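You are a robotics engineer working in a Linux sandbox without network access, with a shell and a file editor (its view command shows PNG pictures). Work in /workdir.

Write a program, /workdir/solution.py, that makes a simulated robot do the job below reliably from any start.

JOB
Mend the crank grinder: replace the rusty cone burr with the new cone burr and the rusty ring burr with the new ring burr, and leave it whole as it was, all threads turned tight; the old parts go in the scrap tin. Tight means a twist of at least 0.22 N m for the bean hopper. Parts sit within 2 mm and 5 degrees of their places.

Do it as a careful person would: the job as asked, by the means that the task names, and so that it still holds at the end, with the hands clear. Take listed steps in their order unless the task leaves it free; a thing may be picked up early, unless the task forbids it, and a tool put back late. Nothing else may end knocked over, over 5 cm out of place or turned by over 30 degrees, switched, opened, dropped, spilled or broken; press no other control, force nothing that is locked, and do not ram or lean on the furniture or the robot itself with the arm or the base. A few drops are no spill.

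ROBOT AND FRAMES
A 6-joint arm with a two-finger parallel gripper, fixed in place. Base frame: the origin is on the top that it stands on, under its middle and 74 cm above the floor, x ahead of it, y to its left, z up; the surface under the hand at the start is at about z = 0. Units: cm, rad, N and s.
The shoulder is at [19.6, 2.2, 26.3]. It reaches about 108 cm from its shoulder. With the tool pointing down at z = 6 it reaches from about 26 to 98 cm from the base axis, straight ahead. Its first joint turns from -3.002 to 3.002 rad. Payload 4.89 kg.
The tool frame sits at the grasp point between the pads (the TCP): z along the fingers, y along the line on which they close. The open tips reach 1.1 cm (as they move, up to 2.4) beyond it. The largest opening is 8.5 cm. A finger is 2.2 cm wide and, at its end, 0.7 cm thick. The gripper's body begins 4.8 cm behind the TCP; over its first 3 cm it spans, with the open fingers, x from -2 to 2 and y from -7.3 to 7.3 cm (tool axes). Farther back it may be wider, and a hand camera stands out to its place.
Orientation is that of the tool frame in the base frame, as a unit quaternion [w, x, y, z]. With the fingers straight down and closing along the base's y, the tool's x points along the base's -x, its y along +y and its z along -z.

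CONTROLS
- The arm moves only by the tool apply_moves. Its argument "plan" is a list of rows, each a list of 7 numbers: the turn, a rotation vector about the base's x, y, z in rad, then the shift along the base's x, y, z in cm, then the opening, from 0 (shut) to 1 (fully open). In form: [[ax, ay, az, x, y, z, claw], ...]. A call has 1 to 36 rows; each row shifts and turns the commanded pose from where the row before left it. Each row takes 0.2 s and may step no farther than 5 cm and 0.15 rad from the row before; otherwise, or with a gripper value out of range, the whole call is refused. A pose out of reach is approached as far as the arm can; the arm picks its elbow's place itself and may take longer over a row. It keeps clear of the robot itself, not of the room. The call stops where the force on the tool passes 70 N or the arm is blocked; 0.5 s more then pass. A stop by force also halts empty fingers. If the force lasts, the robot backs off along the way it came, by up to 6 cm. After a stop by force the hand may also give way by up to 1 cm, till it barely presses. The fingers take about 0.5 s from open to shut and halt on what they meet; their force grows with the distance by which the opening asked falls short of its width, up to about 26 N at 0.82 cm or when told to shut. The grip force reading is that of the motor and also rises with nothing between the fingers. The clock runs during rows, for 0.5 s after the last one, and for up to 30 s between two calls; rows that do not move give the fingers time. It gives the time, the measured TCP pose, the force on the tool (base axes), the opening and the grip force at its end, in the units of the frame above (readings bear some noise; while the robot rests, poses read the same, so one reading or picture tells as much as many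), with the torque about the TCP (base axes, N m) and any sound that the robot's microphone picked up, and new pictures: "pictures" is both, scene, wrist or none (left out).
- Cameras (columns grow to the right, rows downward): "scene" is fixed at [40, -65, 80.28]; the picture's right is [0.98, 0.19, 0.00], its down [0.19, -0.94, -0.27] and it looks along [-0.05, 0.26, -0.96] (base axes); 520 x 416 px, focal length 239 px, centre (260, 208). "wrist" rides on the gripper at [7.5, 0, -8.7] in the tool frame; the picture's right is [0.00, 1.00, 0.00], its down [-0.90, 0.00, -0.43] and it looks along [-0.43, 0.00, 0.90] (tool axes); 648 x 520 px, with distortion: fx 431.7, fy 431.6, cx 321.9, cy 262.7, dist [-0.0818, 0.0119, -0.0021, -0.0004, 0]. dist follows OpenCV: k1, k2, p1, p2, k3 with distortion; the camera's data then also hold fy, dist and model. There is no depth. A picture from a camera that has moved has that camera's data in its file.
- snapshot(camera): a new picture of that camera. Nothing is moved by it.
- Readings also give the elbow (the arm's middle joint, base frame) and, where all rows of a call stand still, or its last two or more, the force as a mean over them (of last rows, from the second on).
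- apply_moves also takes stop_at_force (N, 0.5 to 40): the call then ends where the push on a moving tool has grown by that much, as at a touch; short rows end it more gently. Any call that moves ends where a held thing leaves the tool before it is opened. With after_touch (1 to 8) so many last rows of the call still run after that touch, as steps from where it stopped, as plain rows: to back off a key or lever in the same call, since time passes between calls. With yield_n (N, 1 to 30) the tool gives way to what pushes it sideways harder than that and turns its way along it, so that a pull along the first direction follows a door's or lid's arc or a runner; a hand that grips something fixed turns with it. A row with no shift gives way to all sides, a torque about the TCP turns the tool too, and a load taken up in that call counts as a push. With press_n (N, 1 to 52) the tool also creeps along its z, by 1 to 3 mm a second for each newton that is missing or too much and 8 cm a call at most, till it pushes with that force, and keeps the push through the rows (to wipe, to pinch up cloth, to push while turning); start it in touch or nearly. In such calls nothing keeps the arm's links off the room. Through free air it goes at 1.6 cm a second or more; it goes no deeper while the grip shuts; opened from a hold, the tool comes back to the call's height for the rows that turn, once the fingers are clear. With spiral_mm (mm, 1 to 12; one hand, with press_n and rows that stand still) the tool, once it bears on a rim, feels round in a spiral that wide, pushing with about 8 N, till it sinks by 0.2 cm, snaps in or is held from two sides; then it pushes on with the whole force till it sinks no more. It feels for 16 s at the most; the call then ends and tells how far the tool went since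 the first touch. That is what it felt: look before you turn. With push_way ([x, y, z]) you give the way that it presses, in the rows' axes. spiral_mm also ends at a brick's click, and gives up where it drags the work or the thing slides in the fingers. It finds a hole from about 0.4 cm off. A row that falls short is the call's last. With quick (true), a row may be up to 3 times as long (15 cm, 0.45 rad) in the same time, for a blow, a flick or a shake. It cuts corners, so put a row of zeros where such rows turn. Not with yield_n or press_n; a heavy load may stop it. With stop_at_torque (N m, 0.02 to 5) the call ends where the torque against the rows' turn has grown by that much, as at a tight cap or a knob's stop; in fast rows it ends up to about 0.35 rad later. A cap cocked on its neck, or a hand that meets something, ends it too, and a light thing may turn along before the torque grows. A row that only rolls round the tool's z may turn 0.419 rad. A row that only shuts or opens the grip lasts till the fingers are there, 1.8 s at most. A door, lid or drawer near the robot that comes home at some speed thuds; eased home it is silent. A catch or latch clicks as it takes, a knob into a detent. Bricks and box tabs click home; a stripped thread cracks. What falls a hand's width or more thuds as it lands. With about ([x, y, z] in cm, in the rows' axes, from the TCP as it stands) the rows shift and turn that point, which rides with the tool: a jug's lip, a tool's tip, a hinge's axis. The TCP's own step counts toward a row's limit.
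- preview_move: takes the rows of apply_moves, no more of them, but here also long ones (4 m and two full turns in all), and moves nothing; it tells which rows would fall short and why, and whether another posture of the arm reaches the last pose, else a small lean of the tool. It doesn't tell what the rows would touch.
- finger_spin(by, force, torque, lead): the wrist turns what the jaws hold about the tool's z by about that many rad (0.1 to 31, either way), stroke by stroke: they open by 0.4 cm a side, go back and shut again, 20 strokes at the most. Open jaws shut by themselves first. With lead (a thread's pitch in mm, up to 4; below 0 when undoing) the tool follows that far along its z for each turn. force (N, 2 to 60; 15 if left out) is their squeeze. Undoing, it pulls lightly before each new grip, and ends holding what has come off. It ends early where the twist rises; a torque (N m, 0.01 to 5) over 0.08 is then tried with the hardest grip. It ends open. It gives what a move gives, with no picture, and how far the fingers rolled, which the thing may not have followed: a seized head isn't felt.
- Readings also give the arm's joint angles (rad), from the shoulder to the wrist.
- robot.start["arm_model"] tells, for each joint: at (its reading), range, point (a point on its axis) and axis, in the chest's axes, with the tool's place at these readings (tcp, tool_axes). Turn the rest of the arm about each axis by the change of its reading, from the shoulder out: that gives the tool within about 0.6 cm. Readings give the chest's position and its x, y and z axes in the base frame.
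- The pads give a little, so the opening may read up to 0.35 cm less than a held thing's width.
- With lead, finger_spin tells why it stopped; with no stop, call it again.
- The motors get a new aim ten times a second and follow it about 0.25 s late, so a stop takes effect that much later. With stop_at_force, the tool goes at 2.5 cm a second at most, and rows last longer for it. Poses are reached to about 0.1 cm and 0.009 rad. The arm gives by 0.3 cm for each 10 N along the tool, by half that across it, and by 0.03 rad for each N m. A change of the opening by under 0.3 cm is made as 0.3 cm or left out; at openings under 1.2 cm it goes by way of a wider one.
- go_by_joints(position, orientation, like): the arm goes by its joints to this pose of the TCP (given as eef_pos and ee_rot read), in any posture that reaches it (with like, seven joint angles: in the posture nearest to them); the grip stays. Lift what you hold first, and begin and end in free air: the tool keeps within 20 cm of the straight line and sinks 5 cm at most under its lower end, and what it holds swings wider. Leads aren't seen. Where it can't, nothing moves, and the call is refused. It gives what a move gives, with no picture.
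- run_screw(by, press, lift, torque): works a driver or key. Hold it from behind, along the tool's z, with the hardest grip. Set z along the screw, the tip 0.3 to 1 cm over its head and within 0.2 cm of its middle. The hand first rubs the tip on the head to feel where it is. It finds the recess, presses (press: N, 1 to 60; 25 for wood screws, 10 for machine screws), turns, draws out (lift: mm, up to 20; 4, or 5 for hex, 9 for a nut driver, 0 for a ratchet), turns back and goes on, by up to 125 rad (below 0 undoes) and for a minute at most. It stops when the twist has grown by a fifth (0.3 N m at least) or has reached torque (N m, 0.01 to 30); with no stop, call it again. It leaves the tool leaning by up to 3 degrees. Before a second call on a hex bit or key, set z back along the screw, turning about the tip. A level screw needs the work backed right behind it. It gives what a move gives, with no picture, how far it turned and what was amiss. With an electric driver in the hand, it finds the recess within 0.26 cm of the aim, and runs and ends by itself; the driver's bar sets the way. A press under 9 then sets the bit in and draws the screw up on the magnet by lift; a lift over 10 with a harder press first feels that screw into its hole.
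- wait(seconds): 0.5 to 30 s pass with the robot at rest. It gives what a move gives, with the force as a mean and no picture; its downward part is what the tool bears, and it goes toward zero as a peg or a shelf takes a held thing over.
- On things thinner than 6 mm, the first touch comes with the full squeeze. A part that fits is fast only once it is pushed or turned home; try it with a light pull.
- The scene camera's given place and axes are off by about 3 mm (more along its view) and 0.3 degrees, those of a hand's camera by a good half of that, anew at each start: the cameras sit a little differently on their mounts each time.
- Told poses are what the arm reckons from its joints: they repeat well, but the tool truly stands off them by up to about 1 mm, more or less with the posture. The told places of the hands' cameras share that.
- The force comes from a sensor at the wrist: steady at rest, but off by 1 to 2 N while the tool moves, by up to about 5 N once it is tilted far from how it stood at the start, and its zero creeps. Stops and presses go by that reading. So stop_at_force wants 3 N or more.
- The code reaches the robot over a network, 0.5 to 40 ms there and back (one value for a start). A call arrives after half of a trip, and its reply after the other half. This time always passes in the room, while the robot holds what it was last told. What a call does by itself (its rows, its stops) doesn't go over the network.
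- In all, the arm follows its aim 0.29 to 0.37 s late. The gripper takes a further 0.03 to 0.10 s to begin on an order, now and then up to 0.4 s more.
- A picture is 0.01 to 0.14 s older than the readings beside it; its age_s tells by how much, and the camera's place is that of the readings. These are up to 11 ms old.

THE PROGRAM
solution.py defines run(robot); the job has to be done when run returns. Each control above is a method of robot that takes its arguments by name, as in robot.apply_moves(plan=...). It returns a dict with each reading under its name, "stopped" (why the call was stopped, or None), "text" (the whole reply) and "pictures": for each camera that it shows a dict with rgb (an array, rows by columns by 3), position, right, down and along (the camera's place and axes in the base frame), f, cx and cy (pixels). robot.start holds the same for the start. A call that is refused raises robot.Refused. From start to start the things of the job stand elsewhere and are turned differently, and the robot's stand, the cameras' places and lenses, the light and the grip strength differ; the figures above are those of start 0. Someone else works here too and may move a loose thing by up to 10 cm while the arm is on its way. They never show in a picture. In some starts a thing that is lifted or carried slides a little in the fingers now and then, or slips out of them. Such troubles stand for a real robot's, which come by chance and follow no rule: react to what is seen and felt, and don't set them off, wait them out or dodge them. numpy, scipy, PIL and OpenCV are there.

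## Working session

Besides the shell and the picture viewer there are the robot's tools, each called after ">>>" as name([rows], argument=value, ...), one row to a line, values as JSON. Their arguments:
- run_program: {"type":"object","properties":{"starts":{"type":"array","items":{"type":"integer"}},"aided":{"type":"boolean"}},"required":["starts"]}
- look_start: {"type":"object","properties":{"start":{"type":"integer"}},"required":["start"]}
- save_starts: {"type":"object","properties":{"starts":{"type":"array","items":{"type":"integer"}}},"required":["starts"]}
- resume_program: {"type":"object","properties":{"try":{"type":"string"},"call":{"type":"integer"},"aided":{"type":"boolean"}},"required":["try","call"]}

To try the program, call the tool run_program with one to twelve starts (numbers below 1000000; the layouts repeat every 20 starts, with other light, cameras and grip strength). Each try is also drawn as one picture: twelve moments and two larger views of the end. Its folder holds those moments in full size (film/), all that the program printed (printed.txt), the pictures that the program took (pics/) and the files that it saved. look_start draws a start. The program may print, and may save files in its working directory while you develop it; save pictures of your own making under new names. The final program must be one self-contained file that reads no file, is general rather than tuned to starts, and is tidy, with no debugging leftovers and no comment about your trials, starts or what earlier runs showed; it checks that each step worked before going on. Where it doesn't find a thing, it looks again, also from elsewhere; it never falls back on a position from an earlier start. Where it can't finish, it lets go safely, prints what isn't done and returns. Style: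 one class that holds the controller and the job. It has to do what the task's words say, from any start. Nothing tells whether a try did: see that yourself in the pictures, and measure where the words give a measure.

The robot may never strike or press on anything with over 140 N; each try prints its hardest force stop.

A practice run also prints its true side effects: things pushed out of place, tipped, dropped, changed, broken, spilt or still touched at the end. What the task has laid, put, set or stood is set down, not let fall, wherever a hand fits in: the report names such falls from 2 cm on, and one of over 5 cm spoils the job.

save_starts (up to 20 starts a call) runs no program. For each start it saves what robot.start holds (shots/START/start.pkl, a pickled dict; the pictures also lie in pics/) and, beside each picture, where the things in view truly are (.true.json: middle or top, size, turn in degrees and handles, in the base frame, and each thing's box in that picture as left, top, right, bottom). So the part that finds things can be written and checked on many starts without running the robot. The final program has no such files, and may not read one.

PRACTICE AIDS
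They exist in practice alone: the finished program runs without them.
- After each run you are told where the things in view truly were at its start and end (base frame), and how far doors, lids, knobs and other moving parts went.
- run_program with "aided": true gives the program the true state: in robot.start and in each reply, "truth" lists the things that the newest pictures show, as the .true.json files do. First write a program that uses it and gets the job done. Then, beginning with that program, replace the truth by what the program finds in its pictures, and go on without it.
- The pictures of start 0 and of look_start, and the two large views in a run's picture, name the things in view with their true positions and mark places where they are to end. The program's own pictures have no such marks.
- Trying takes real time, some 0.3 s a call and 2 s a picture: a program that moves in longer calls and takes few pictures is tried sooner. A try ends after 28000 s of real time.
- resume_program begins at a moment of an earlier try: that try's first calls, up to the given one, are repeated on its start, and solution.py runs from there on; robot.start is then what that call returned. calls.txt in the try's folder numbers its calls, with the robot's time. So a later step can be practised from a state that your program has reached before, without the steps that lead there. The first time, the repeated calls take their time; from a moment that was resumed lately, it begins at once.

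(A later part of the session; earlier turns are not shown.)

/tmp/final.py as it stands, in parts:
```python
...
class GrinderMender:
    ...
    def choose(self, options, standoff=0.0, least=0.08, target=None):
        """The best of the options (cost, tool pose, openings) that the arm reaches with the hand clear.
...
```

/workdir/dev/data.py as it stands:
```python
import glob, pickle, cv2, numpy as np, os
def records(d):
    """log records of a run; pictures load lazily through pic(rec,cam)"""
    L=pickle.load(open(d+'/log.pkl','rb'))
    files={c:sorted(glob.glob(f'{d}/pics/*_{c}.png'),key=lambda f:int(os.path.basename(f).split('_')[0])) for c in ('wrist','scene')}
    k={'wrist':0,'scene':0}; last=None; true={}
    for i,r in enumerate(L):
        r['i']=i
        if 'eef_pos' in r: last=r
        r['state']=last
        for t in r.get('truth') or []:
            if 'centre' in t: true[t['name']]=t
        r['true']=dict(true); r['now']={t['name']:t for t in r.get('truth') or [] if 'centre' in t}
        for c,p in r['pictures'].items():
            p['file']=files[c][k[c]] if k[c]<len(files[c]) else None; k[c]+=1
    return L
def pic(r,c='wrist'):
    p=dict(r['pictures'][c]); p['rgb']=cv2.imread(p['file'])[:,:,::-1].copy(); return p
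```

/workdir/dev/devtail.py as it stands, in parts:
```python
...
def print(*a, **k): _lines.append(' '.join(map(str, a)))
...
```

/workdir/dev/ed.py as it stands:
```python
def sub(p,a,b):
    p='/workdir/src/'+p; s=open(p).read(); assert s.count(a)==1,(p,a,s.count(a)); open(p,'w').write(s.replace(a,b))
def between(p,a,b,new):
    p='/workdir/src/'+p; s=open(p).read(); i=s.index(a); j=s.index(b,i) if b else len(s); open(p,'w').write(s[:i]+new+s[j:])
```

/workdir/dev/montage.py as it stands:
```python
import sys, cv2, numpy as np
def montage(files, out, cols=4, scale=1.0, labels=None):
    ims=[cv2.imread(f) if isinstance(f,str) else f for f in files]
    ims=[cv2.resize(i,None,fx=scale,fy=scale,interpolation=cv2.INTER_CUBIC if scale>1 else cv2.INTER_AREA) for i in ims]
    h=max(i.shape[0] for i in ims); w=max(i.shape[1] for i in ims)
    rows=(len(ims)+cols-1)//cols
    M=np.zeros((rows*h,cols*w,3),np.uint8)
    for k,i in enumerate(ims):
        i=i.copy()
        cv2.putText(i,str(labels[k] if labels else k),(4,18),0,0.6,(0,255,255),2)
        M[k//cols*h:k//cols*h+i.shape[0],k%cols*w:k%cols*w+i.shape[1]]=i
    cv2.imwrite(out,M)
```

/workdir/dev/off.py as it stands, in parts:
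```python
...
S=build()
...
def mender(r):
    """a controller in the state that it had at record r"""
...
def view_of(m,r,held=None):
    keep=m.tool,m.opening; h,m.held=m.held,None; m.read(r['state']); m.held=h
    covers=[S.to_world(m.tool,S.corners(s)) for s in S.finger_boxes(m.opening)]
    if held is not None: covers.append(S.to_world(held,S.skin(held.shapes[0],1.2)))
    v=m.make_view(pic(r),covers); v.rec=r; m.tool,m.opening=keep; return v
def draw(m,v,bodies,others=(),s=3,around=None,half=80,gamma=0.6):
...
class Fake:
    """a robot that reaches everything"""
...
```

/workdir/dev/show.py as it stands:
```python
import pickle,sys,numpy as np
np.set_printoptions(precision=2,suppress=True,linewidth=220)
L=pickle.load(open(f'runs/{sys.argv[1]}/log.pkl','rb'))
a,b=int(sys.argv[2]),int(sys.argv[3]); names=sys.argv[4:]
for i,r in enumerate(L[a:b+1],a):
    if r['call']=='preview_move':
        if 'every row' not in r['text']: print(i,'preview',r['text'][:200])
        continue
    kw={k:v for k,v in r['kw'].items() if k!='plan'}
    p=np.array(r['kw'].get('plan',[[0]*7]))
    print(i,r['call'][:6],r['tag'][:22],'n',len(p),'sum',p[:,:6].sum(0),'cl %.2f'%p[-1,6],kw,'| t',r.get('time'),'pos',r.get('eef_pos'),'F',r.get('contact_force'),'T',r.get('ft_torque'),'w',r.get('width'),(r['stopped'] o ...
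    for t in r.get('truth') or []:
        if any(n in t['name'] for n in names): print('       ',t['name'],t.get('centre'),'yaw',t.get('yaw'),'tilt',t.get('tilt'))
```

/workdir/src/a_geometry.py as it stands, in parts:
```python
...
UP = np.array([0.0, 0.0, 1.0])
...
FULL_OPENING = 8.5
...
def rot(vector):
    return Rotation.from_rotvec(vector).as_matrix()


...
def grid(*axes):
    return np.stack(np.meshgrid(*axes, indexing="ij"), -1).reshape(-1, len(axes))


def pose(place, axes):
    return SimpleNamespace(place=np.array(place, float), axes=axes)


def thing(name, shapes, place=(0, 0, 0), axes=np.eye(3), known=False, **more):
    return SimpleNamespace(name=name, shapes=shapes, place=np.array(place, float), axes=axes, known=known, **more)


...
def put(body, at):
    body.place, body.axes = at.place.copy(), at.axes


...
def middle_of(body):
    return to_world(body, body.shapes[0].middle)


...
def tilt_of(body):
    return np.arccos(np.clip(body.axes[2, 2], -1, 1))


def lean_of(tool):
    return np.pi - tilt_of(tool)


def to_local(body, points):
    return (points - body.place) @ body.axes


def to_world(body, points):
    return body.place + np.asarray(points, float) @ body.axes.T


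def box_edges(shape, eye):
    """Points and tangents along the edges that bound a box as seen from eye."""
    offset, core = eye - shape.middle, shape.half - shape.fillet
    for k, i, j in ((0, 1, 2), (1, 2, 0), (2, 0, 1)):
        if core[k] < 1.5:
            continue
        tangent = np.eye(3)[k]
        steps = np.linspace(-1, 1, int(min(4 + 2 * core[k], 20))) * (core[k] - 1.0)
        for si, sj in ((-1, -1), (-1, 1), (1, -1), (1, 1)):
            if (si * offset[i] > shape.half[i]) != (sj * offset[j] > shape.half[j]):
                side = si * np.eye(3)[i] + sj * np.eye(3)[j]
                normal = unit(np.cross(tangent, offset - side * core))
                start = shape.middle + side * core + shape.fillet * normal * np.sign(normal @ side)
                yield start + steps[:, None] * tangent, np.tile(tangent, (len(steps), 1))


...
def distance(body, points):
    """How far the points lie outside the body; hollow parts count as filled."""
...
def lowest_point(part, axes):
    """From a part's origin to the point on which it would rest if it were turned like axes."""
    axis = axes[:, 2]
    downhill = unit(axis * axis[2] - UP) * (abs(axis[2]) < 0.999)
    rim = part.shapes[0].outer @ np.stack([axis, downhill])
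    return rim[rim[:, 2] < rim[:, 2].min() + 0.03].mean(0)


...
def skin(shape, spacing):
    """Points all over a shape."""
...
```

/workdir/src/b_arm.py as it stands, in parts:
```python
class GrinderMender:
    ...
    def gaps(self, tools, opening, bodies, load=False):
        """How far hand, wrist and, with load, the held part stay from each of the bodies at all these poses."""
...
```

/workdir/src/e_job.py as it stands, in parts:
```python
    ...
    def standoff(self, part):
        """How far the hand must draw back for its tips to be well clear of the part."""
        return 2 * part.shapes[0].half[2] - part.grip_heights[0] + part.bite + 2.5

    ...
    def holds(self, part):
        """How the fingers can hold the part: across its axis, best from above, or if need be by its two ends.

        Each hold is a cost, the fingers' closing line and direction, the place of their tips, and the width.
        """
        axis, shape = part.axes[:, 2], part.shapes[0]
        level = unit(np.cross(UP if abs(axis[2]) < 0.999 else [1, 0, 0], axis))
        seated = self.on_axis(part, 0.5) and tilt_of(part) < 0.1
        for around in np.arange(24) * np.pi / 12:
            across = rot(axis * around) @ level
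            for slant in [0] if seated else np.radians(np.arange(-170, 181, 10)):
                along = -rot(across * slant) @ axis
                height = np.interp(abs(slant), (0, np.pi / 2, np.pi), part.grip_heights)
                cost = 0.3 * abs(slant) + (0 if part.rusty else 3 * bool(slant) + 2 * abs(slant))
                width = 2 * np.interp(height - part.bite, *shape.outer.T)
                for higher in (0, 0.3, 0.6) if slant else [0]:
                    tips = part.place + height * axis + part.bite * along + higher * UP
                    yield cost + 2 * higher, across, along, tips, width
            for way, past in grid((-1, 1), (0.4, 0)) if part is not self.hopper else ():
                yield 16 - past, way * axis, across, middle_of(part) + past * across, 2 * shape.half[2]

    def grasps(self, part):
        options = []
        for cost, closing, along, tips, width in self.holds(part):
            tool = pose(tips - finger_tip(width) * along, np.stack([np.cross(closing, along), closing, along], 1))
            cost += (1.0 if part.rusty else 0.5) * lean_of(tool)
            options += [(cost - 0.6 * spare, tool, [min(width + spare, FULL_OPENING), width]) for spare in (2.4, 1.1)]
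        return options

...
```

```bash
cd /workdir; cut -c1-200 runs/037_start44/trace.txt
```

```text
  [0 t0 c3.7] seek_board: 0.75 [ 61.3  -17.57  -0.  ]
  [4 t7 c0.5] seek_board: 0.83 [ 60.48 -18.73   0.  ]
  [13 t25 c0.0] shift:grinder err [ 0.1   0.01 -0.05] tilt 0/0 yaw -45.0
  [13 t25 c0.0] shift:scrap tin err [ 0.11 -0.03  0.  ] tilt 0/0 yaw -45.0
  [13 t25 c0.1] track: MOVED grinder True err [ 0.1   0.01 -0.05] tilt 0/0 yaw -45.0 tin True err [ 0.11 -0.03  0.  ] tilt 0/0 yaw -45.0
  [20 t35 c4.2] search:new cone 1 tilts reach 34: 0.73 at G[ -5.4 -11.5   2.8] err [ 0.08  0.05 -0.04] tilt 0/0 yaw -85.0
  [20 t35 c5.5] search:new ring 1 tilts reach 34: 0.65 at G[-13.9   8.8   2.6] err [ 0.02  0.   -0.04] tilt 0/0 yaw 167.0
  [20 t35 c14.8] survey: mount [-0.02  0.03  0.16] [ 0.04  0.03 -0.02] | grinder err [ 0.1   0.01 -0.05] tilt 0/0 yaw -45.0 | scrap tin err [ 0.11 -0.03  0.  ] tilt 0/0 yaw -45.0 | bean hopper err [ 0
  [27 t54 c1.6] inspect:bean hopper True 0.83 G[-0.  -0.  17.8] z 13.79 err [ 0.01 -0.03 -0.01] tilt 0/0 yaw -45.0 | grinder err [ 0.06  0.03 -0.05] tilt 0/0 yaw -45.0 off [0.   0.01]
  [37 t165 c0.1] spin: it has come off its thread and is still held [-15.708, -6.283]
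  [38 t166 c0.4] pick_up:bean hopper w 5.92 grip [-0.02  0.    5.72] skew 0.2 lean 0 roll -2.6
  [42 t178 c0.0] measure_grip:bean hopper 0.56 grip [-0.07 -0.    5.75] skew 0.2 err [ 0.08 -0.04  0.07] tilt 0/1 yaw 15.0
  [45 t183 c0.0] lower:bean hopper above 0.03 z 1.13 err [0.04 0.04 0.03] tilt 0/0 yaw 15.0
  [55 t194 c0.4] inspect:bean hopper True 0.75 G[-18.   -5.4   5.2] z 1.16 err [0.05 0.04 0.06] tilt 0/0 yaw 15.0
  [62 t203 c1.1] inspect:rusty ring True 0.83 G[-0.  -0.  15.1] z 13.58 err [ 0.09 -0.04 -0.02] tilt 0/0 yaw -45.0 | grinder err [ 0.06  0.02 -0.05] tilt 0/0 yaw -45.0 off [-0.01 -0.  ]
  [71 t218 c0.6] pick_up:rusty ring w 4.30 grip [-0.02 -0.    3.81] skew 0.3 lean 0 roll -0.3
  [76 t228 c0.0] measure_grip:rusty ring 0.81 grip [-0.03  0.03  3.83] skew 0.9 err [ 0.1  -0.05  0.01] tilt 1/0 yaw -53.0
  [79 t233 c0.0] lower:rusty ring above -0.04 z 1.46 err [ 0.08 -0.07 -0.04] tilt 0/0 yaw -53.0
  [89 t244 c0.5] inspect:rusty ring True 0.80 G[17.5 -5.   2.9] z 1.45 err [ 0.09 -0.04 -0.05] tilt 0/0 yaw -53.0
  [96 t253 c1.2] inspect:rusty cone True 0.83 G[-0.1 -0.  15.4] z 13.68 err [ 0.07 -0.04  0.08] tilt 0/0 yaw -45.0 | grinder err [ 0.04  0.02 -0.05] tilt 0/0 yaw -45.0 off [-0.01 -0.  ]
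  [105 t267 c0.4] pick_up:rusty cone w 1.50 grip [-0.02  0.    4.29] skew 0.1 lean 0 roll -0.6
Trying again to put the rusty cone burr in the tin: it slipped out of the fingers.
  [120 t285 c1.1] search:rusty cone 1 tilts reach 13: 0.15 at G[13.2 -7.5  3. ] err [-0.5   0.08  0.36] tilt 3/101 yaw -13.0
  [120 t285 c3.0] search:rusty cone 2 tilts reach 13: 0.68 at G[13.8 -7.2  2.6] err [ 0.13 -0.06 -0.05] tilt 100/101 yaw -13.0
  [127 t302 c0.4] inspect:rusty cone True 0.68 G[13.7 -7.2  2.7] z 2.97 err [ 0.09 -0.05  0.06] tilt 100/101 yaw -13.0
Trying again to put the rusty cone burr in the tin: the hand finds no clear way.
  [135 t329 c0.4] inspect:rusty cone True 0.71 G[13.8 -7.2  2.6] z 2.86 err [ 0.12 -0.05 -0.04] tilt 100/101 yaw -13.0
Trying again to put the rusty cone burr in the tin: the hand finds no clear way.
  [143 t359 c0.4] inspect:rusty cone True 0.69 G[13.8 -7.2  2.6] z 2.93 err [ 0.12 -0.05  0.03] tilt 100/101 yaw -13.0
Trying again to put the rusty cone burr in the tin: the hand finds no clear way.
  [151 t386 c0.3] inspect:rusty cone True 0.74 G[13.8 -7.2  2.6] z 2.89 err [ 0.11 -0.05 -0.01] tilt 100/101 yaw -13.0
Trying again to put the rusty cone burr in the tin: the hand finds no clear way.
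  [159 t413 c0.3] inspect:rusty cone True 0.66 G[13.8 -7.2  2.5] z 2.82 err [ 0.14 -0.07 -0.08] tilt 100/101 yaw -13.0
Trying again to put the rusty cone burr in the tin: the hand finds no clear way.
  [167 t441 c0.3] inspect:rusty cone True 0.66 G[13.8 -7.2  2.6] z 2.88 err [ 0.09 -0.08 -0.03] tilt 100/101 yaw -13.0
Trying again to put the rusty cone burr in the tin: the hand finds no clear way.
  [175 t469 c0.4] inspect:rusty cone True 0.65 G[13.8 -7.2  2.6] z 2.92 err [ 0.11 -0.06  0.01] tilt 100/101 yaw -13.0
Trying again to put the rusty cone burr in the tin: the hand finds no clear way.
  [183 t496 c0.3] inspect:rusty cone True 0.71 G[13.8 -7.2  2.6] z 2.88 err [ 0.11 -0.04 -0.03] tilt 100/101 yaw -13.0
  [190 t505 c0.4] inspect:new cone True 0.67 G[ -5.4 -11.5   2.8] z 1.07 err [ 0.06  0.06 -0.03] tilt 0/0 yaw -85.0
  [199 t517 c0.4] pick_up:new cone w 1.57 grip [ 0.02 -0.    4.33] skew 0.2 lean 0 roll -0.5
  [203 t521 c0.0] measure_grip:new cone 0.58 grip [-0.   -0.02  4.31] skew 0.6 err [ 0.04  0.01 -0.03] tilt 0/0 yaw -55.0
  [206 t526 c0.0] lower:new cone above -0.37 z 15.03 err [ 0.08 -0.06 -0.07] tilt 0/0 yaw -55.0
  [207 t532 c0.0] turn:new cone -1.47 True row 24: roll 0.173 z 14.11 Tz -0.01 err [ 0.05 -0.13 -0.09] tilt 0/0 yaw -113.0
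  [208 t533 c0.0] turn:new cone 0.17 False row - roll 0.000 z 14.20 Tz -0.03 err [ 0.04 -0.11 -0.1 ] tilt 0/0 yaw -103.0
  [219 t546 c1.0] inspect:new cone True 0.60 G[-0.1 -0.1 15.3] z 13.60 err [ 0.06 -0.05 -0.  ] tilt 0/0 yaw -103.0 | grinder err [ 0.02  0.   -0.05] tilt 0/0 yaw -45.0 off [0.   0.01]
  [226 t562 c0.5] inspect:new ring True 0.71 G[-13.9   8.8   2.5] z 1.04 err [ 0.03  0.01 -0.06] tilt 0/0 yaw 167.0
  [235 t576 c0.5] pick_up:new ring w 4.30 grip [0.   0.   3.75] skew 0.2 lean 0 roll -0.6
  [239 t580 c0.0] measure_grip:new ring 0.65 grip [0.01 0.01 3.73] skew 0.6 err [ 0.05  0.03 -0.05] tilt 0/0 yaw 168.0
  [242 t586 c0.0] lower:new ring above -0.76 z 14.14 err [ 0.04  0.01 -0.06] tilt 0/0 yaw 168.0
  [243 t589 c0.0] turn:new ring -3.31 True row 16: roll -0.197 z 13.87 Tz -0.02 err [ 0.03 -0.04 -0.13] tilt 0/0 yaw 135.0
  [244 t590 c0.0] turn:new ring 0.05 False row - roll -0.227 z 13.90 Tz -0.28 err [ 0.03 -0.03 -0.1 ] tilt 0/0 yaw 137.0
  [255 t603 c1.1] inspect:new ring True 0.79 G[-0.1 -0.  15.1] z 13.59 err [ 0.03  0.01 -0.01] tilt 0/0 yaw 137.0 | grinder err [ 0.02  0.04 -0.05] tilt 0/0 yaw -45.0 off [-0.04  0.  ]
  [262 t616 c0.6] inspect:bean hopper True 0.77 G[-18.   -5.4   5.1] z 1.14 err [0.07 0.03 0.04] tilt 0/0 yaw 15.0
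  [271 t630 c0.6] pick_up:bean hopper w 5.92 grip [0.03 0.   5.72] skew 0.1 lean 0 roll -0.6
  [275 t635 c0.2] measure_grip:bean hopper 0.59 grip [0.05 0.01 6.4 ] skew 0.3 err [ 0.06 -0.03  0.05] tilt 0/1 yaw 29.0
Trying again to screw the hopper on tight: the bean hopper has shifted in the fingers.
  [279 t640 c0.0] measure_grip:bean hopper 0.58 grip [0.04 0.03 6.38] skew 0.4 err [ 0.08 -0.03  0.04] tilt 0/1 yaw 29.0
  [282 t645 c0.0] lower:bean hopper above -0.29 z 14.71 err [ 0.04 -0.05  0.01] tilt 0/0 yaw 29.0
  [283 t720 c0.1] spin: the twist at the wrist rose to the torque asked for [18.378]
  [292 t733 c1.5] inspect:bean hopper True 0.81 G[-0.1 -0.1 17.8] z 13.77 err [ 0.01 -0.04 -0.03] tilt 0/0 yaw 31.0 | grinder err [ 0.09 -0.01 -0.05] tilt 0/0 yaw -45.0 off [-0.02  0.  ]
  [301 t751 c0.0] turn:bean hopper -0.17 True row 17: roll 0.278 z 13.77 Tz 0.01 err [ 0.01 -0.04 -0.03] tilt 0/0 yaw 28.0
  [311 t766 c0.4] inspect:rusty ring True 0.82 G[17.6 -5.1  3. ] z 1.52 err [0.01 0.04 0.02] tilt 0/0 yaw -52.0
  [318 t776 c0.4] inspect:rusty cone True 0.64 G[13.8 -7.1  2.6] z 2.87 err [ 0.08 -0.01 -0.04] tilt 100/101 yaw -12.0
Trying again to check that the rusty cone burr is still in the tin: the hand finds no clear way.
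  [326 t802 c0.4] inspect:rusty cone True 0.71 G[13.8 -7.1  2.6] z 2.91 err [ 0.07  0.01 -0.01] tilt 101/101 yaw -12.0
Trying again to check that the rusty cone burr is still in the tin: the hand finds no clear way.
  [334 t828 c0.3] inspect:rusty cone True 0.71 G[13.8 -7.1  2.6] z 2.94 err [0.08 0.   0.02] tilt 101/101 yaw -12.0
Trying again to check that the rusty cone burr is still in the tin: the hand finds no clear way.
  [343 t854 c0.3] inspect:rusty cone True 0.70 G[13.8 -7.1  2.6] z 2.95 err [0.09 0.01 0.04] tilt 101/101 yaw -12.0
Trying again to check that the rusty cone burr is still in the tin: the hand finds no clear way.
  [351 t884 c0.4] inspect:rusty cone True 0.70 G[13.8 -7.1  2.6] z 2.92 err [0.09 0.02 0.01] tilt 101/101 yaw -12.0
Trying again to check that the rusty cone burr is still in the tin: the hand finds no clear way.
  [359 t912 c0.4] inspect:rusty cone True 0.71 G[13.8 -7.1  2.7] z 3.00 err [ 0.05 -0.    0.09] tilt 101/101 yaw -12.0
Trying again to check that the rusty cone burr is still in the tin: the hand finds no clear way.
  [367 t942 c0.4] inspect:rusty cone True 0.69 G[13.8 -7.1  2.7] z 2.99 err [0.07 0.01 0.08] tilt 101/101 yaw -12.0
Trying again to check that the rusty cone burr is still in the tin: the hand finds no clear way.
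  [375 t969 c0.4] inspect:rusty cone True 0.73 G[13.8 -7.1  2.6] z 2.92 err [0.1  0.   0.01] tilt 101/101 yaw -12.0
Trying again to check that the rusty cone burr is still in the tin: the hand finds no clear way.
  [383 t996 c0.4] inspect:rusty cone True 0.69 G[13.8 -7.1  2.6] z 2.90 err [ 0.07  0.02 -0.02] tilt 101/101 yaw -12.0
The grinder is mended.
OK 0.1/1 0.1/2 0.1/73 real 1395 cpu 265
```

```bash
cd /workdir; for s in 54 62 63 66; do echo == $s; grep -B3 -A3 Trying runs/037_start$s/trace.txt | cut -c1-200; done
```

```text
== 54
  [184 t389 c0.0] turn:new ring -0.05 False row - roll -0.334 z 13.79 Tz 0.51 err [ 0.18  0.17 -0.21] tilt 0/1 yaw 88.0
  [195 t401 c1.0] inspect:new ring True 0.77 G[-0.1  0.1 15.1] z 13.61 err [0.12 0.02 0.01] tilt 0/0 yaw 88.0 | grinder err [ 0.13 -0.04 -0.05] tilt 0/0 yaw 90.0 off [-0.04  0.01]
  [202 t415 c0.4] inspect:bean hopper True 0.83 G[-18.    0.4   5.1] z 1.13 err [ 0.1  -0.03  0.03] tilt 0/0 yaw 154.0
Trying again to screw the hopper on tight: something has been moved.
  [217 t434 c0.8] search:bean hopper 1 tilts reach 7: 0.78 at G[-18.6  -5.1   5.1] err [ 0.13  0.   -0.01] tilt 0/0 yaw 154.0
  [217 t434 c1.2] inspect:bean hopper True 0.78 G[-18.6  -5.1   5.1] z 1.09 err [ 0.13  0.   -0.01] tilt 0/0 yaw 154.0
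  [226 t450 c0.5] pick_up:bean hopper w 5.92 grip [0.03 0.   5.73] skew 0.3 lean 0 roll 0.2
== 62
  [96 t261 c1.2] inspect:rusty cone True 0.82 G[-0.1 -0.1 15.4] z 13.67 err [-0.1  -0.02  0.07] tilt 0/0 yaw -90.0 | grinder err [-0.    0.07 -0.05] tilt 0/0 yaw -90.0 off [-0.01 -0.  ]
  [105 t275 c0.4] pick_up:rusty cone w 1.56 grip [-0.02  0.    4.3 ] skew 0.1 lean 0 roll -0.6
  [109 t284 c0.2] measure_grip:rusty cone 0.58 grip [-0.21 -0.01  5.27] skew 7.3 err [ 0.3  -0.16 -0.62] tilt 7/0 yaw -68.0
Trying again to put the rusty cone burr in the tin: the rusty cone burr has shifted in the fingers.
  [114 t291 c0.1] measure_grip:rusty cone 0.48 grip [-0.21  0.04  5.21] skew 6.3 err [ 0.43  0.07 -0.49] tilt 1/7 yaw -46.0
  [117 t296 c0.0] lower:rusty cone above -0.31 z 1.12 err [ 0.34  0.07 -0.48] tilt 0/6 yaw -45.0
  [127 t309 c0.2] search:rusty cone 1 tilts reach 3: 0.76 at G[17.6  0.7  3.2] err [-0.01  0.06 -0.03] tilt 0/0 yaw -45.0
== 63
  [158 t357 c0.9] inspect:new cone True 0.76 G[-0.  -0.1 15.3] z 13.62 err [-0.06  0.09  0.02] tilt 0/0 yaw 153.0 | grinder err [-0.06  0.07 -0.05] tilt 0/0 yaw -90.0 off [-0.  0.]
  [165 t372 c0.4] inspect:new ring True 0.78 G[-16.3 -10.8   2.5] z 1.01 err [-0.01  0.02 -0.09] tilt 0/0 yaw -26.0
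  [174 t386 c0.5] pick_up:new ring w 4.28 grip [-0.01 -0.    3.74] skew 0.0 lean 0 roll -0.5
Trying again to fit the new ring burr: it slipped out of the fingers.
  [190 t410 c1.0] search:new ring 1 tilts reach 13: 0.78 at G[-16.3 -10.9   2.5] err [-0.02 -0.01 -0.07] tilt 0/0 yaw -23.0
  [197 t427 c0.4] inspect:new ring True 0.79 G[-16.3 -11.    2.6] z 1.06 err [-0.04  0.01 -0.04] tilt 0/0 yaw -23.0
  [206 t443 c0.5] pick_up:new ring w 4.28 grip [-0.04 -0.    3.73] skew 0.1 lean 0 roll -0.3
== 66
  [146 t332 c0.0] turn:new cone 0.17 False row - roll 0.288 z 14.51 Tz 0.01 err [ 0.06 -0.13  0.01] tilt 0/0 yaw -28.0
  [157 t345 c1.0] inspect:new cone True 0.70 G[-0.1 -0.1 15.4] z 13.72 err [ 0.09 -0.04  0.12] tilt 0/0 yaw -28.0 | grinder err [ 0.01  0.02 -0.05] tilt 0/0 yaw -90.0 off [-0.03 -0.01]
  [164 t359 c0.4] inspect:new ring True 0.68 G[-11.3   6.7   2.6] z 1.09 err [ 0.07 -0.05 -0.01] tilt 0/0 yaw 70.0
Trying again to fit the new ring burr: something has been moved.
  [179 t379 c0.3] search:new ring 1 tilts reach 4: 0.11 at G[-9.1  9.6  2.4] err [-3.21 -4.27 -0.17] tilt 0/0 yaw 70.0
  [179 t379 c3.2] search:new ring 19 tilts reach 4: 0.55 at G[-13.3  12.8   2.8] err [-0.09 -0.08  0.2 ] tilt 9/0 yaw 70.0
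  [179 t379 c3.9] inspect:new ring True 0.55 G[-13.3  12.8   2.8] z 1.32 err [-0.09 -0.08  0.2 ] tilt 9/0 yaw 70.0
  [188 t398 c0.5] pick_up:new ring w 4.32 grip [ 0.03 -0.    3.76] skew 0.2 lean 9 roll -0.4
  [192 t402 c0.1] measure_grip:new ring 0.57 grip [ 0.06 -0.    3.87] skew 7.2 err [ 0.11 -0.06 -0.13] tilt 7/8 yaw 69.0
Trying again to fit the new ring burr: the new ring burr has shifted in the fingers.
  [197 t415 c0.0] measure_grip:new ring 0.68 grip [ 0.04 -0.    3.84] skew 7.2 err [ 0.17 -0.16 -0.04] tilt 0/2 yaw 69.0
  [200 t419 c0.0] lower:new ring above -0.08 z 1.03 err [ 0.17 -0.18 -0.07] tilt 0/1 yaw 69.0
  [210 t430 c0.4] inspect:new ring True 0.70 G[-18.1  12.4   2.6] z 1.11 err [ 0.05 -0.07  0.01] tilt 0/0 yaw 69.0
  [219 t443 c0.5] pick_up:new ring w 4.28 grip [ 0.04 -0.    3.71] skew 0.1 lean 0 roll -0.8
  [223 t448 c0.1] measure_grip:new ring 0.75 grip [-0.03 -0.    4.14] skew 0.3 err [ 0.11 -0.03 -0.03] tilt 0/0 yaw 39.0
Trying again to fit the new ring burr: the new ring burr has shifted in the fingers.
  [228 t456 c0.0] measure_grip:new ring 0.78 grip [0.05 0.02 4.16] skew 0.3 err [-0.    0.04 -0.06] tilt 0/1 yaw -81.0
  [231 t462 c0.0] lower:new ring above -0.78 z 14.12 err [-0.01 -0.03 -0.08] tilt 0/0 yaw -81.0
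  [233 t477 c0.0] turn:new ring 3.31 True row 34: roll -1.566 z 13.71 Tz 0.03 err [ 0.    0.08 -0.29] tilt 1/5 yaw 90.0
```

```bash
cd /workdir; cat dev/off.py; cat dev/tight.py; ls runs/037_start44/pics | sed -n 18,34p; python3 dev/show.py 037_start44 104 112 'rusty cone burr' | cut -c1-260
```

```text
"""offline harness: builds the class from the parts in src/"""
import glob, types, numpy as np, re
from data import *
from montage import montage
def build():
    src=open('/workdir/src/a_geometry.py').read()
    for f in sorted(glob.glob('/workdir/src/[b-y]_*.py')): src+='\n'+open(f).read()
    m=types.ModuleType('sol'); open('/tmp/sol_built.py','w').write(src); exec(compile(src,'/tmp/sol_built.py','exec'),m.__dict__); return m
S=build()
from scipy.spatial.transform import Rotation
np.set_printoptions(precision=2,suppress=True,linewidth=200)
TRUE={'grinder':'crank grinder','board':'grinder repair board'}
def mender(r):
    """a controller in the state that it had at record r"""
    m=S.GrinderMender(types.SimpleNamespace(start=r['state']))
    b=r.get('belief')
    if b:
        m.mount=b['mount'].copy()
        for body in (m.board,m.leaflet,m.grinder,m.tin,*m.parts):
            p,a,k=b[body.name]; body.place,body.axes,body.known=p.copy(),a.copy(),k
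            if b['held']==body.name: m.held=body; m.grip=S.pose(*b['grip'])
    return m
def view_of(m,r,held=None):
    keep=m.tool,m.opening; h,m.held=m.held,None; m.read(r['state']); m.held=h
    covers=[S.to_world(m.tool,S.corners(s)) for s in S.finger_boxes(m.opening)]
    if held is not None: covers.append(S.to_world(held,S.skin(held.shapes[0],1.2)))
    v=m.make_view(pic(r),covers); v.rec=r; m.tool,m.opening=keep; return v
def draw(m,v,bodies,others=(),s=3,around=None,half=80,gamma=0.6):
    im=np.clip(255*(v.rgb[:,:,::-1]/255)**gamma,0,255).astype(np.uint8)
    im=cv2.resize(im,None,fx=s,fy=s,interpolation=cv2.INTER_CUBIC)
    for k,b in enumerate(bodies):
        P,uv,n=m.trace(v,b,others)
        for p in (uv+0.5)*s-0.5:
            if abs(p).max()<1e4: cv2.circle(im,(int(round(p[0])),int(round(p[1]))),1 if s<3 else 2,[(0,255,0),(0,0,255),(255,255,0),(255,0,255),(0,255,255)][k%5],-1)
    if around is not None:
        c=np.int32(np.clip(m.project(v,np.array(around,float)),half,v.size-half)); im=im[(c[1]-half)*s:(c[1]+half)*s,(c[0]-half)*s:(c[0]+half)*s]
    return im
def true_body(t,shapes,name=None):
    return S.thing(name or t['name'],shapes,[*t['centre'][:2],t['foot_top_z'][0]],S.rot([0,0,np.radians(t['yaw'])]))
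def true_grinder(t):
    R=S.rot([0,0,np.radians(t['yaw'])]); p=np.array([*t['centre'][:2],0])-R@[0,1.5,0]
    return S.thing('grinder',S.GRINDER,p,R,known=True)
class Fake:
    """a robot that reaches everything"""
    Refused=ValueError
    def preview_move(self,plan): return {'stopped':None}
class Got(Exception): pass
"""share of random resting poses near the grinder that have a clear grasp"""
from off import *
import sys,time
L=records('runs/032_start20'); base=L[30]
rng=np.random.default_rng(int(sys.argv[1])); res=[]
for n in range(int(sys.argv[2])):
    m=mender(base); m.robot=Fake(); m.aim=m.tool
    for p in m.parts: p.known=False
    part=[m.old_cone,m.old_ring,m.hopper][n%3]
    tilt=rng.choice([0,part.lying,np.pi],p=[0.2,0.7,0.1]); axes=S.rot([0,0,rng.uniform(0,7)])@S.rot([0,tilt,0])
    obst=[m.grinder,S.thing('w',S.TIN_WALLS,m.tin.place,m.tin.axes)]; sk=S.skin(part.shapes[0],0.4)
    def place(g):
        top=3.0 if abs(g[0])<5.5 and -6<g[1]<9 else 1.5 if m.in_tin(S.to_world(m.grinder,[*g,1])) else 1.1
        S.put(part,S.pose(S.to_world(m.grinder,[*g,top+0.01])-S.lowest_point(part,axes),axes))
        return min(S.distance(b,S.to_world(part,sk)).min() for b in obst)>=0, top
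    while True:
        g=rng.uniform([-12,-12],[22,14]); ok,top=place(g)
        if ok: break
    d=S.rot([0,0,rng.uniform(0,7)])[:2,0]*0.1
    for k in range(80):
        ok,t2=place(g+d)
        if not ok or t2!=top: break
        g=g+d
    place(g); part.known=True; t0=time.time()
    try:
        tool,op=m.choose(m.grasps(part),m.standoff(part),target=part)
        how=('ends' if abs(tool.axes[:,1]@part.axes[:,2])>0.7 else 'across')+(' steep' if S.lean_of(tool)>S.EASY_LEAN else '')
    except S.Setback: how='NONE'
    res.append((part.name,how))
    if how=='NONE': print(part.name,'tilt %.0f'%np.degrees(tilt),'G',S.to_local(m.grinder,S.middle_of(part)),'axis',part.axes[:,2]@m.grinder.axes,'%.1fs'%(time.time()-t0),flush=True)
import collections; print(sorted(collections.Counter(res).items()))
025_wrist.png
031_wrist.json
031_wrist.png
035_wrist.json
035_wrist.png
041_wrist.json
041_wrist.png
055_wrist.json
055_wrist.png
066_wrist.json
066_wrist.png
069_wrist.json
069_wrist.png
074_wrist.json
074_wrist.png
077_wrist.json
077_wrist.png
104 apply_ pick_up:rusty cone bur n 1 sum [0. 0. 0. 0. 0. 0.] cl 0.00 {} | t 266.2 pos [60.45, -18.77, 17.94] F [1.0, -0.4, 1.6] T [0.05, 0.07, 0.0] w 1.5  []
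        rusty cone burr [60.4, -18.7, 15.3] yaw -45.0 tilt 0
105 apply_ pick_up:rusty cone bur n 3 sum [-0.    0.   -0.    0.   -0.01  4.  ] cl 0.00 {} | t 267.4 pos [60.43, -18.75, 21.96] F [0.4, 0.2, -0.5] T [-0.01, 0.05, -0.01] w 1.5  []
        rusty cone burr [60.4, -18.7, 19.3] yaw -45.0 tilt 0
107 apply_  n 6 sum [ -0.    -0.     0.4   13.89 -12.36   0.  ] cl 0.00 {} | t 269.7 pos [73.66, -30.4, 21.91] F [0.6, 0.2, 0.1] T [-0.03, 0.05, -0.01] w 0.0 stopped in row 6: the held thing left the tool; the commanded pose is  ['heard: thud']
        rusty cone burr [65.1, -33.5, 2.6] yaw -13.0 tilt 101
108 wait  n 1 sum [0 0 0 0 0 0] cl 0.00 {'seconds': 1} | t 271.2 pos [73.66, -30.4, 21.91] F [0.4, 0.2, 0.2] T [-0.03, 0.03, -0.02] w 0.0  []
        rusty cone burr [65.1, -33.5, 2.6] yaw -13.0 tilt 101
109 apply_  n 3 sum [0.   0.   0.   0.03 0.01 5.  ] cl 0.00 {} | t 272.5 pos [73.66, -30.41, 26.94] F [0.3, 0.0, 0.0] T [0.02, 0.02, -0.01] w 0.0  []
        rusty cone burr [65.1, -33.5, 2.6] yaw -13.0 tilt 101
110 apply_  n 1 sum [0. 0. 0. 0. 0. 0.] cl 1.00 {} | t 273.9 pos [73.66, -30.41, 26.92] F [0.5, 0.1, -0.1] T [0.0, 0.05, 0.0] w 8.47  []
        rusty cone burr [65.1, -33.5, 2.6] yaw -13.0 tilt 101
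112 apply_  n 1 sum [0.   0.   0.   0.   0.   1.25] cl 1.00 {} | t 274.9 pos [73.65, -30.42, 28.17] F [0.3, -0.3, 0.1] T [0.05, 0.02, -0.02] w 8.5  []
        rusty cone burr [65.1, -33.5, 2.6] yaw -13.0 tilt 101
```

```bash
cd /workdir; cat > /tmp/t1.py <<'E'
from off import *
L=records('runs/037_start44')
idx=[i for i,r in enumerate(L)]
print(L[0].keys())
E
./py /tmp/t1.py 2>&1 | tail -3; cat dev/data.py
```

```text
dict_keys(['stopped', 'text', 'time', 'eef_pos', 'ee_rot', 'contact_force', 'ft_torque', 'width', 'grip_force', 'joint angles', 'elbow', 'chest position', 'chest axes', 'truth', 'arm_model', 'pictures', 'call', 'kw', 'tag', 'i', 'state', 'true', 'now'])
import glob, pickle, cv2, numpy as np, os
def records(d):
    """log records of a run; pictures load lazily through pic(rec,cam)"""
    L=pickle.load(open(d+'/log.pkl','rb'))
    files={c:sorted(glob.glob(f'{d}/pics/*_{c}.png'),key=lambda f:int(os.path.basename(f).split('_')[0])) for c in ('wrist','scene')}
    k={'wrist':0,'scene':0}; last=None; true={}
    for i,r in enumerate(L):
        r['i']=i
        if 'eef_pos' in r: last=r
        r['state']=last
        for t in r.get('truth') or []:
            if 'centre' in t: true[t['name']]=t
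        r['true']=dict(true); r['now']={t['name']:t for t in r.get('truth') or [] if 'centre' in t}
        for c,p in r['pictures'].items():
            p['file']=files[c][k[c]] if k[c]<len(files[c]) else None; k[c]+=1
    return L
def pic(r,c='wrist'):
    p=dict(r['pictures'][c]); p['rgb']=cv2.imread(p['file'])[:,:,::-1].copy(); return p
```

```bash
cd /workdir; cat > /tmp/t1.py <<'E'
from off import *
L=records('runs/037_start44')
ims=[]
for r in L[112:136]:
    if 'wrist' in r['pictures']:
        m=mender(L[128]); v=view_of(m,r)
        ims.append(draw(m,v,[m.old_cone,m.tin],s=2,around=S.middle_of(m.old_cone),half=130))
print(len(ims))
montage(ims[-4:],'view/a.png',2,1)
m=mender(L[128]); m.robot=Fake(); m.aim=m.tool
p=m.old_cone
print('cone in tin frame',S.to_local(m.tin,S.middle_of(p)),p.axes[:,2]@m.tin.axes,'ring',S.to_local(m.tin,S.middle_of(m.old_ring)))
E
./py /tmp/t1.py
```

```text
7
cone in tin frame [-3.75 -4.2   1.56] [ 0.04  0.98 -0.18] ring [-0.01 -2.    1.84]
```

View /workdir/view/a.png

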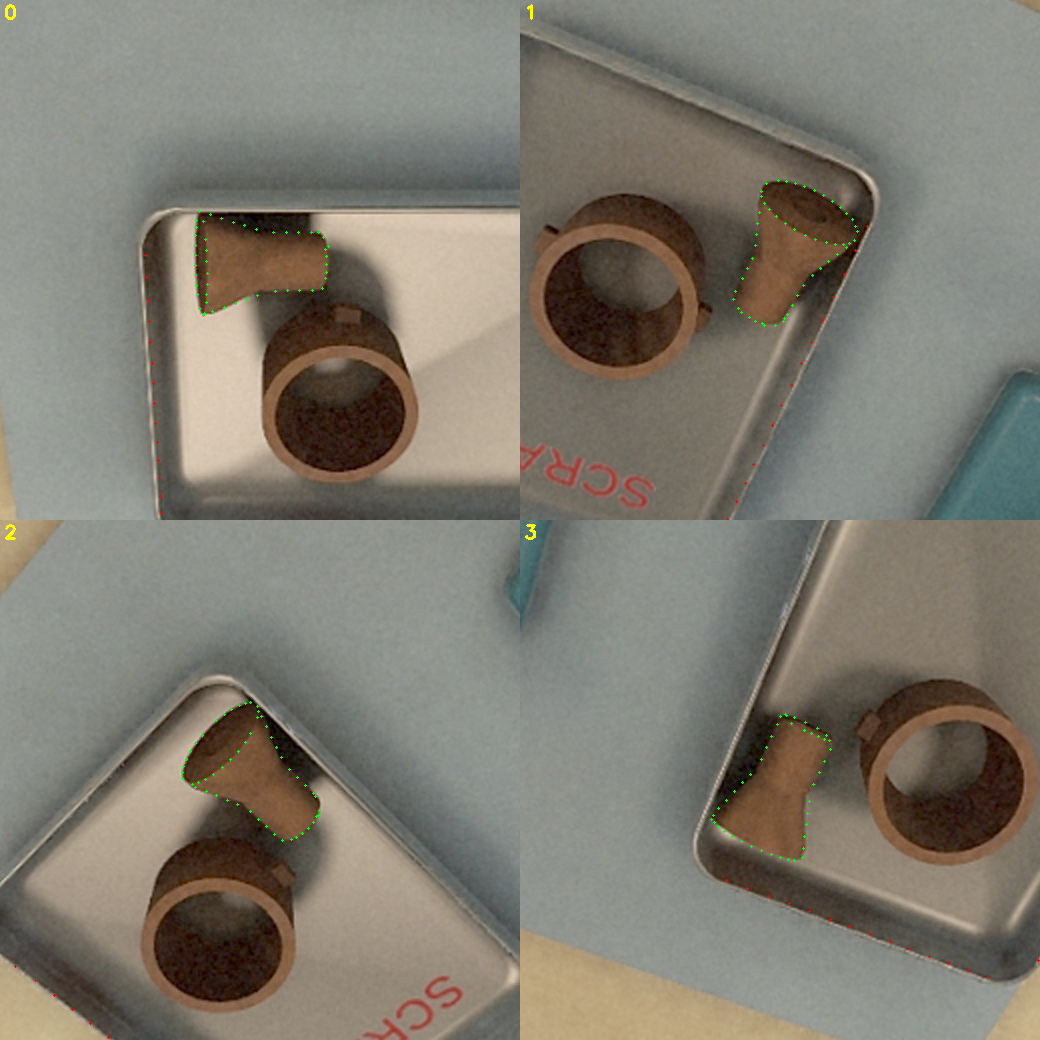

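```bash
cd /workdir; cat > dev/tin_mc.py <<'E'
"""share of random resting poses in the tin that have a clear grasp"""
from off import *
import sys,time,collections
L=records('runs/037_start44'); base=L[128]
rng=np.random.default_rng(int(sys.argv[1])); res=[]
for n in range(int(sys.argv[2])):
    m=mender(base); m.robot=Fake(); m.aim=m.tool
    part=[m.old_cone,m.old_cone,m.old_ring][n%3]
    if part is m.old_ring: m.old_cone.known=False
    tilt=rng.choice([0,part.lying,np.pi],p=[0.15,0.75,0.1] if part is m.old_cone else [0.3,0.4,0.3]); axes=S.rot([0,0,rng.uniform(0,7)])@S.rot([0,tilt,0])
    obst=[S.thing('w',S.TIN_WALLS,m.tin.place,m.tin.axes)]+[m.old_ring]*(part is m.old_cone); sk=S.skin(part.shapes[0],0.4)
    def place(g):
        S.put(part,S.pose(S.to_world(m.tin,[*g,0.41])-S.lowest_point(part,axes),axes))
        return min(S.distance(b,S.to_world(part,sk)).min() for b in obst)>=0 and abs(g[0])<5 and abs(g[1])<7
    while True:
        g=rng.uniform([-5,-7],[5,7])
        if place(g): break
    for rep in range(rng.integers(1,3)):
        d=S.rot([0,0,rng.uniform(0,7)])[:2,0]*0.05
        for k in range(160):
            if not place(g+d): break
            g=g+d
    place(g); part.known=True; t0=time.time()
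    if n==0: m=mender(base); m.robot=Fake(); m.aim=m.tool; part=m.old_cone
    try:
        tool,op=m.choose(m.grasps(part),m.standoff(part),target=part)
        how=('ends' if abs(tool.axes[:,1]@part.axes[:,2])>0.7 else 'across')+(' steep' if S.lean_of(tool)>S.EASY_LEAN else '')
    except S.Setback: how='NONE'
    res.append((part.name,how))
    if how=='NONE' or n==0 or len(sys.argv)>3: print(how,part.name,'tilt %.0f'%np.degrees(S.tilt_of(part)),'T',S.to_local(m.tin,S.middle_of(part)),'axis',part.axes[:,2]@m.tin.axes,'%.1fs'%(time.time()-t0),
       '' if how=='NONE' else 'open %.1f lean %.0f tips %s'%(op,np.degrees(S.lean_of(tool)),S.to_local(part,tool.place+2.3*tool.axes[:,2])),flush=True)
print(sorted(collections.Counter(res).items()))
E
time ./py dev/tin_mc.py 1 60
```

```text
NONE rusty cone burr tilt 100 T [-3.75 -4.2   1.56] axis [ 0.04  0.98 -0.18] 14.7s 
NONE rusty cone burr tilt 100 T [3.37 2.94 1.48] axis [ 0.96 -0.22 -0.18] 11.8s 
NONE rusty cone burr tilt 100 T [3.37 4.83 1.48] axis [ 0.88 -0.44 -0.18] 13.5s 
NONE rusty cone burr tilt 100 T [3.5  2.66 1.48] axis [ 0.71  0.68 -0.18] 12.3s 
NONE rusty cone burr tilt 100 T [-1.73  0.59  1.48] axis [-0.82 -0.55 -0.18] 12.7s 
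NONE rusty cone burr tilt 100 T [-3.19  5.56  1.48] axis [ 0.97 -0.15 -0.18] 12.1s 
NONE rusty cone burr tilt 100 T [3.14 1.59 1.48] axis [-0.94  0.28 -0.18] 13.4s 
NONE rusty cone burr tilt 100 T [3.3  0.69 1.48] axis [ 0.46  0.87 -0.18] 14.5s 
NONE rusty cone burr tilt 100 T [3.37 1.33 1.48] axis [ 0.97 -0.17 -0.18] 11.0s 
NONE rusty cone burr tilt 100 T [-4.1   1.15  1.48] axis [-0.22 -0.96 -0.18] 14.7s 
NONE rusty cone burr tilt 100 T [ 2.81 -3.69  1.48] axis [-0.83 -0.53 -0.18] 11.0s 
NONE rusty cone burr tilt 100 T [4.01 3.32 1.48] axis [ 0.14  0.97 -0.18] 11.9s 
NONE rusty cone burr tilt 100 T [-3.5   5.19  1.48] axis [-0.14 -0.97 -0.18] 12.2s 
NONE rusty cone burr tilt 100 T [-1.99  5.33  1.48] axis [ 0.42  0.89 -0.18] 12.0s 
NONE rusty cone burr tilt 100 T [-4.01  1.14  1.48] axis [-0.13 -0.97 -0.18] 12.3s 
NONE rusty cone burr tilt 100 T [3.78 3.15 1.48] axis [ 0.44 -0.88 -0.18] 12.6s 
NONE rusty cone burr tilt 100 T [2.93 5.54 1.48] axis [ 0.74  0.65 -0.18] 10.7s 
NONE rusty cone burr tilt 100 T [-2.5  -4.09  1.48] axis [-0.7   0.69 -0.18] 12.1s 
NONE rusty cone burr tilt 100 T [ 2.93 -3.5   1.48] axis [ 0.57  0.8  -0.18] 12.8s 
NONE rusty cone burr tilt 100 T [-3.08  1.49  1.48] axis [ 0.92  0.34 -0.18] 9.2s 
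[(('rusty cone burr', 'NONE'), 20), (('rusty cone burr', 'across'), 13), (('rusty cone burr', 'ends'), 7), (('rusty ring burr', 'across'), 20)]
real	6m48.595s
user	6m45.956s
sys	0m0.058s
```

```bash
cd /workdir; ./py - <<'E'
from ed import *
between('e_job.py','''            for slant in [0] if seated else''','''            for way, past in grid''','''            for slant in [0] if seated else np.radians(np.arange(-170, 181, 10)):
                along = -rot(across * slant) @ axis
                best = np.interp(abs(slant), (0, np.pi / 2, np.pi), part.grip_heights)
                heights = [best, *part.other_heights] if 0.7 < abs(slant) < 2.2 else [best]
                pad = min(1.1 / max(abs(np.sin(slant)), 0.3), part.bite / max(np.cos(slant), 0.01))
                for height, higher in grid(heights, (0, 0.3, 0.6) if slant else [0]):
                    cost = 0.3 * abs(slant) + (0 if part.rusty else 3 * bool(slant) + 2 * abs(slant))
                    cost += 2 * higher + 4 * abs(height - best)
                    tips = part.place + height * axis + part.bite * along + higher * UP
                    yield cost, across, along, tips, 2 * np.interp(height - pad, *shape.outer.T)
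''')
sub('e_job.py','''            options += [(cost - 0.6 * spare, tool, [min(width + spare, FULL_OPENING), width]) for spare in (2.4, 1.1)]
''','''            options += [(cost + 1.5 / spare, tool, [min(width + spare, FULL_OPENING), width])
                        for spare in (2.4, 1.1, 0.6)]
''')
sub('b_arm.py','''                continue
            way = [backed''','''                continue
            if self.gaps([tool], openings[0], bodies).min() <= least:
                continue
            way = [backed''')
E
grep -n "KIND\|How each" -A1 src/a_geometry.py | head -30; sed -n 10,38p src/e_job.py
```

```text
58:# How each kind is handled: the height of the grip on it when taken from above, from the side and from
59-# below, how far the finger tips reach past that height, its tilt when it lies, and where its underside
--
61:HOPPER_KIND = dict(shapes=[HOPPER], grip_heights=(5.0, 5.0, 3.0), bite=1.2, lying=np.pi / 2, meets=15.0, sits=13.8)
62:RING_KIND = dict(shapes=[RING], grip_heights=(2.35, 2.5, 0.8), bite=0.8, lying=np.pi / 2, meets=NECK_TOP, sits=SEAT,
63-                 key_period=np.pi, key_play=0.035, key_torque=0.2)
64:CONE_KIND = dict(shapes=[CONE], grip_heights=(2.6, 2.95, 0.5), bite=0.7, lying=1.75, meets=15.4, sits=SEAT,
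65-                 key_period=np.pi / 3, key_play=0.16, key_torque=0.1)

    def holds(self, part):
        """How the fingers can hold the part: across its axis, best from above, or if need be by its two ends.

        Each hold is a cost, the fingers' closing line and direction, the place of their tips, and the width.
        """
        axis, shape = part.axes[:, 2], part.shapes[0]
        level = unit(np.cross(UP if abs(axis[2]) < 0.999 else [1, 0, 0], axis))
        seated = self.on_axis(part, 0.5) and tilt_of(part) < 0.1
        for around in np.arange(24) * np.pi / 12:
            across = rot(axis * around) @ level
            for slant in [0] if seated else np.radians(np.arange(-170, 181, 10)):
                along = -rot(across * slant) @ axis
                best = np.interp(abs(slant), (0, np.pi / 2, np.pi), part.grip_heights)
                heights = [best, *part.other_heights] if 0.7 < abs(slant) < 2.2 else [best]
                pad = min(1.1 / max(abs(np.sin(slant)), 0.3), part.bite / max(np.cos(slant), 0.01))
                for height, higher in grid(heights, (0, 0.3, 0.6) if slant else [0]):
                    cost = 0.3 * abs(slant) + (0 if part.rusty else 3 * bool(slant) + 2 * abs(slant))
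                    cost += 2 * higher + 4 * abs(height - best)
                    tips = part.place + height * axis + part.bite * along + higher * UP
                    yield cost, across, along, tips, 2 * np.interp(height - pad, *shape.outer.T)
            for way, past in grid((-1, 1), (0.4, 0)) if part is not self.hopper else ():
                yield 16 - past, way * axis, across, middle_of(part) + past * across, 2 * shape.half[2]

    def grasps(self, part):
        options = []
        for cost, closing, along, tips, width in self.holds(part):
            tool = pose(tips - finger_tip(width) * along, np.stack([np.cross(closing, along), closing, along], 1))
            cost += (1.0 if part.rusty else 0.5) * lean_of(tool)
```

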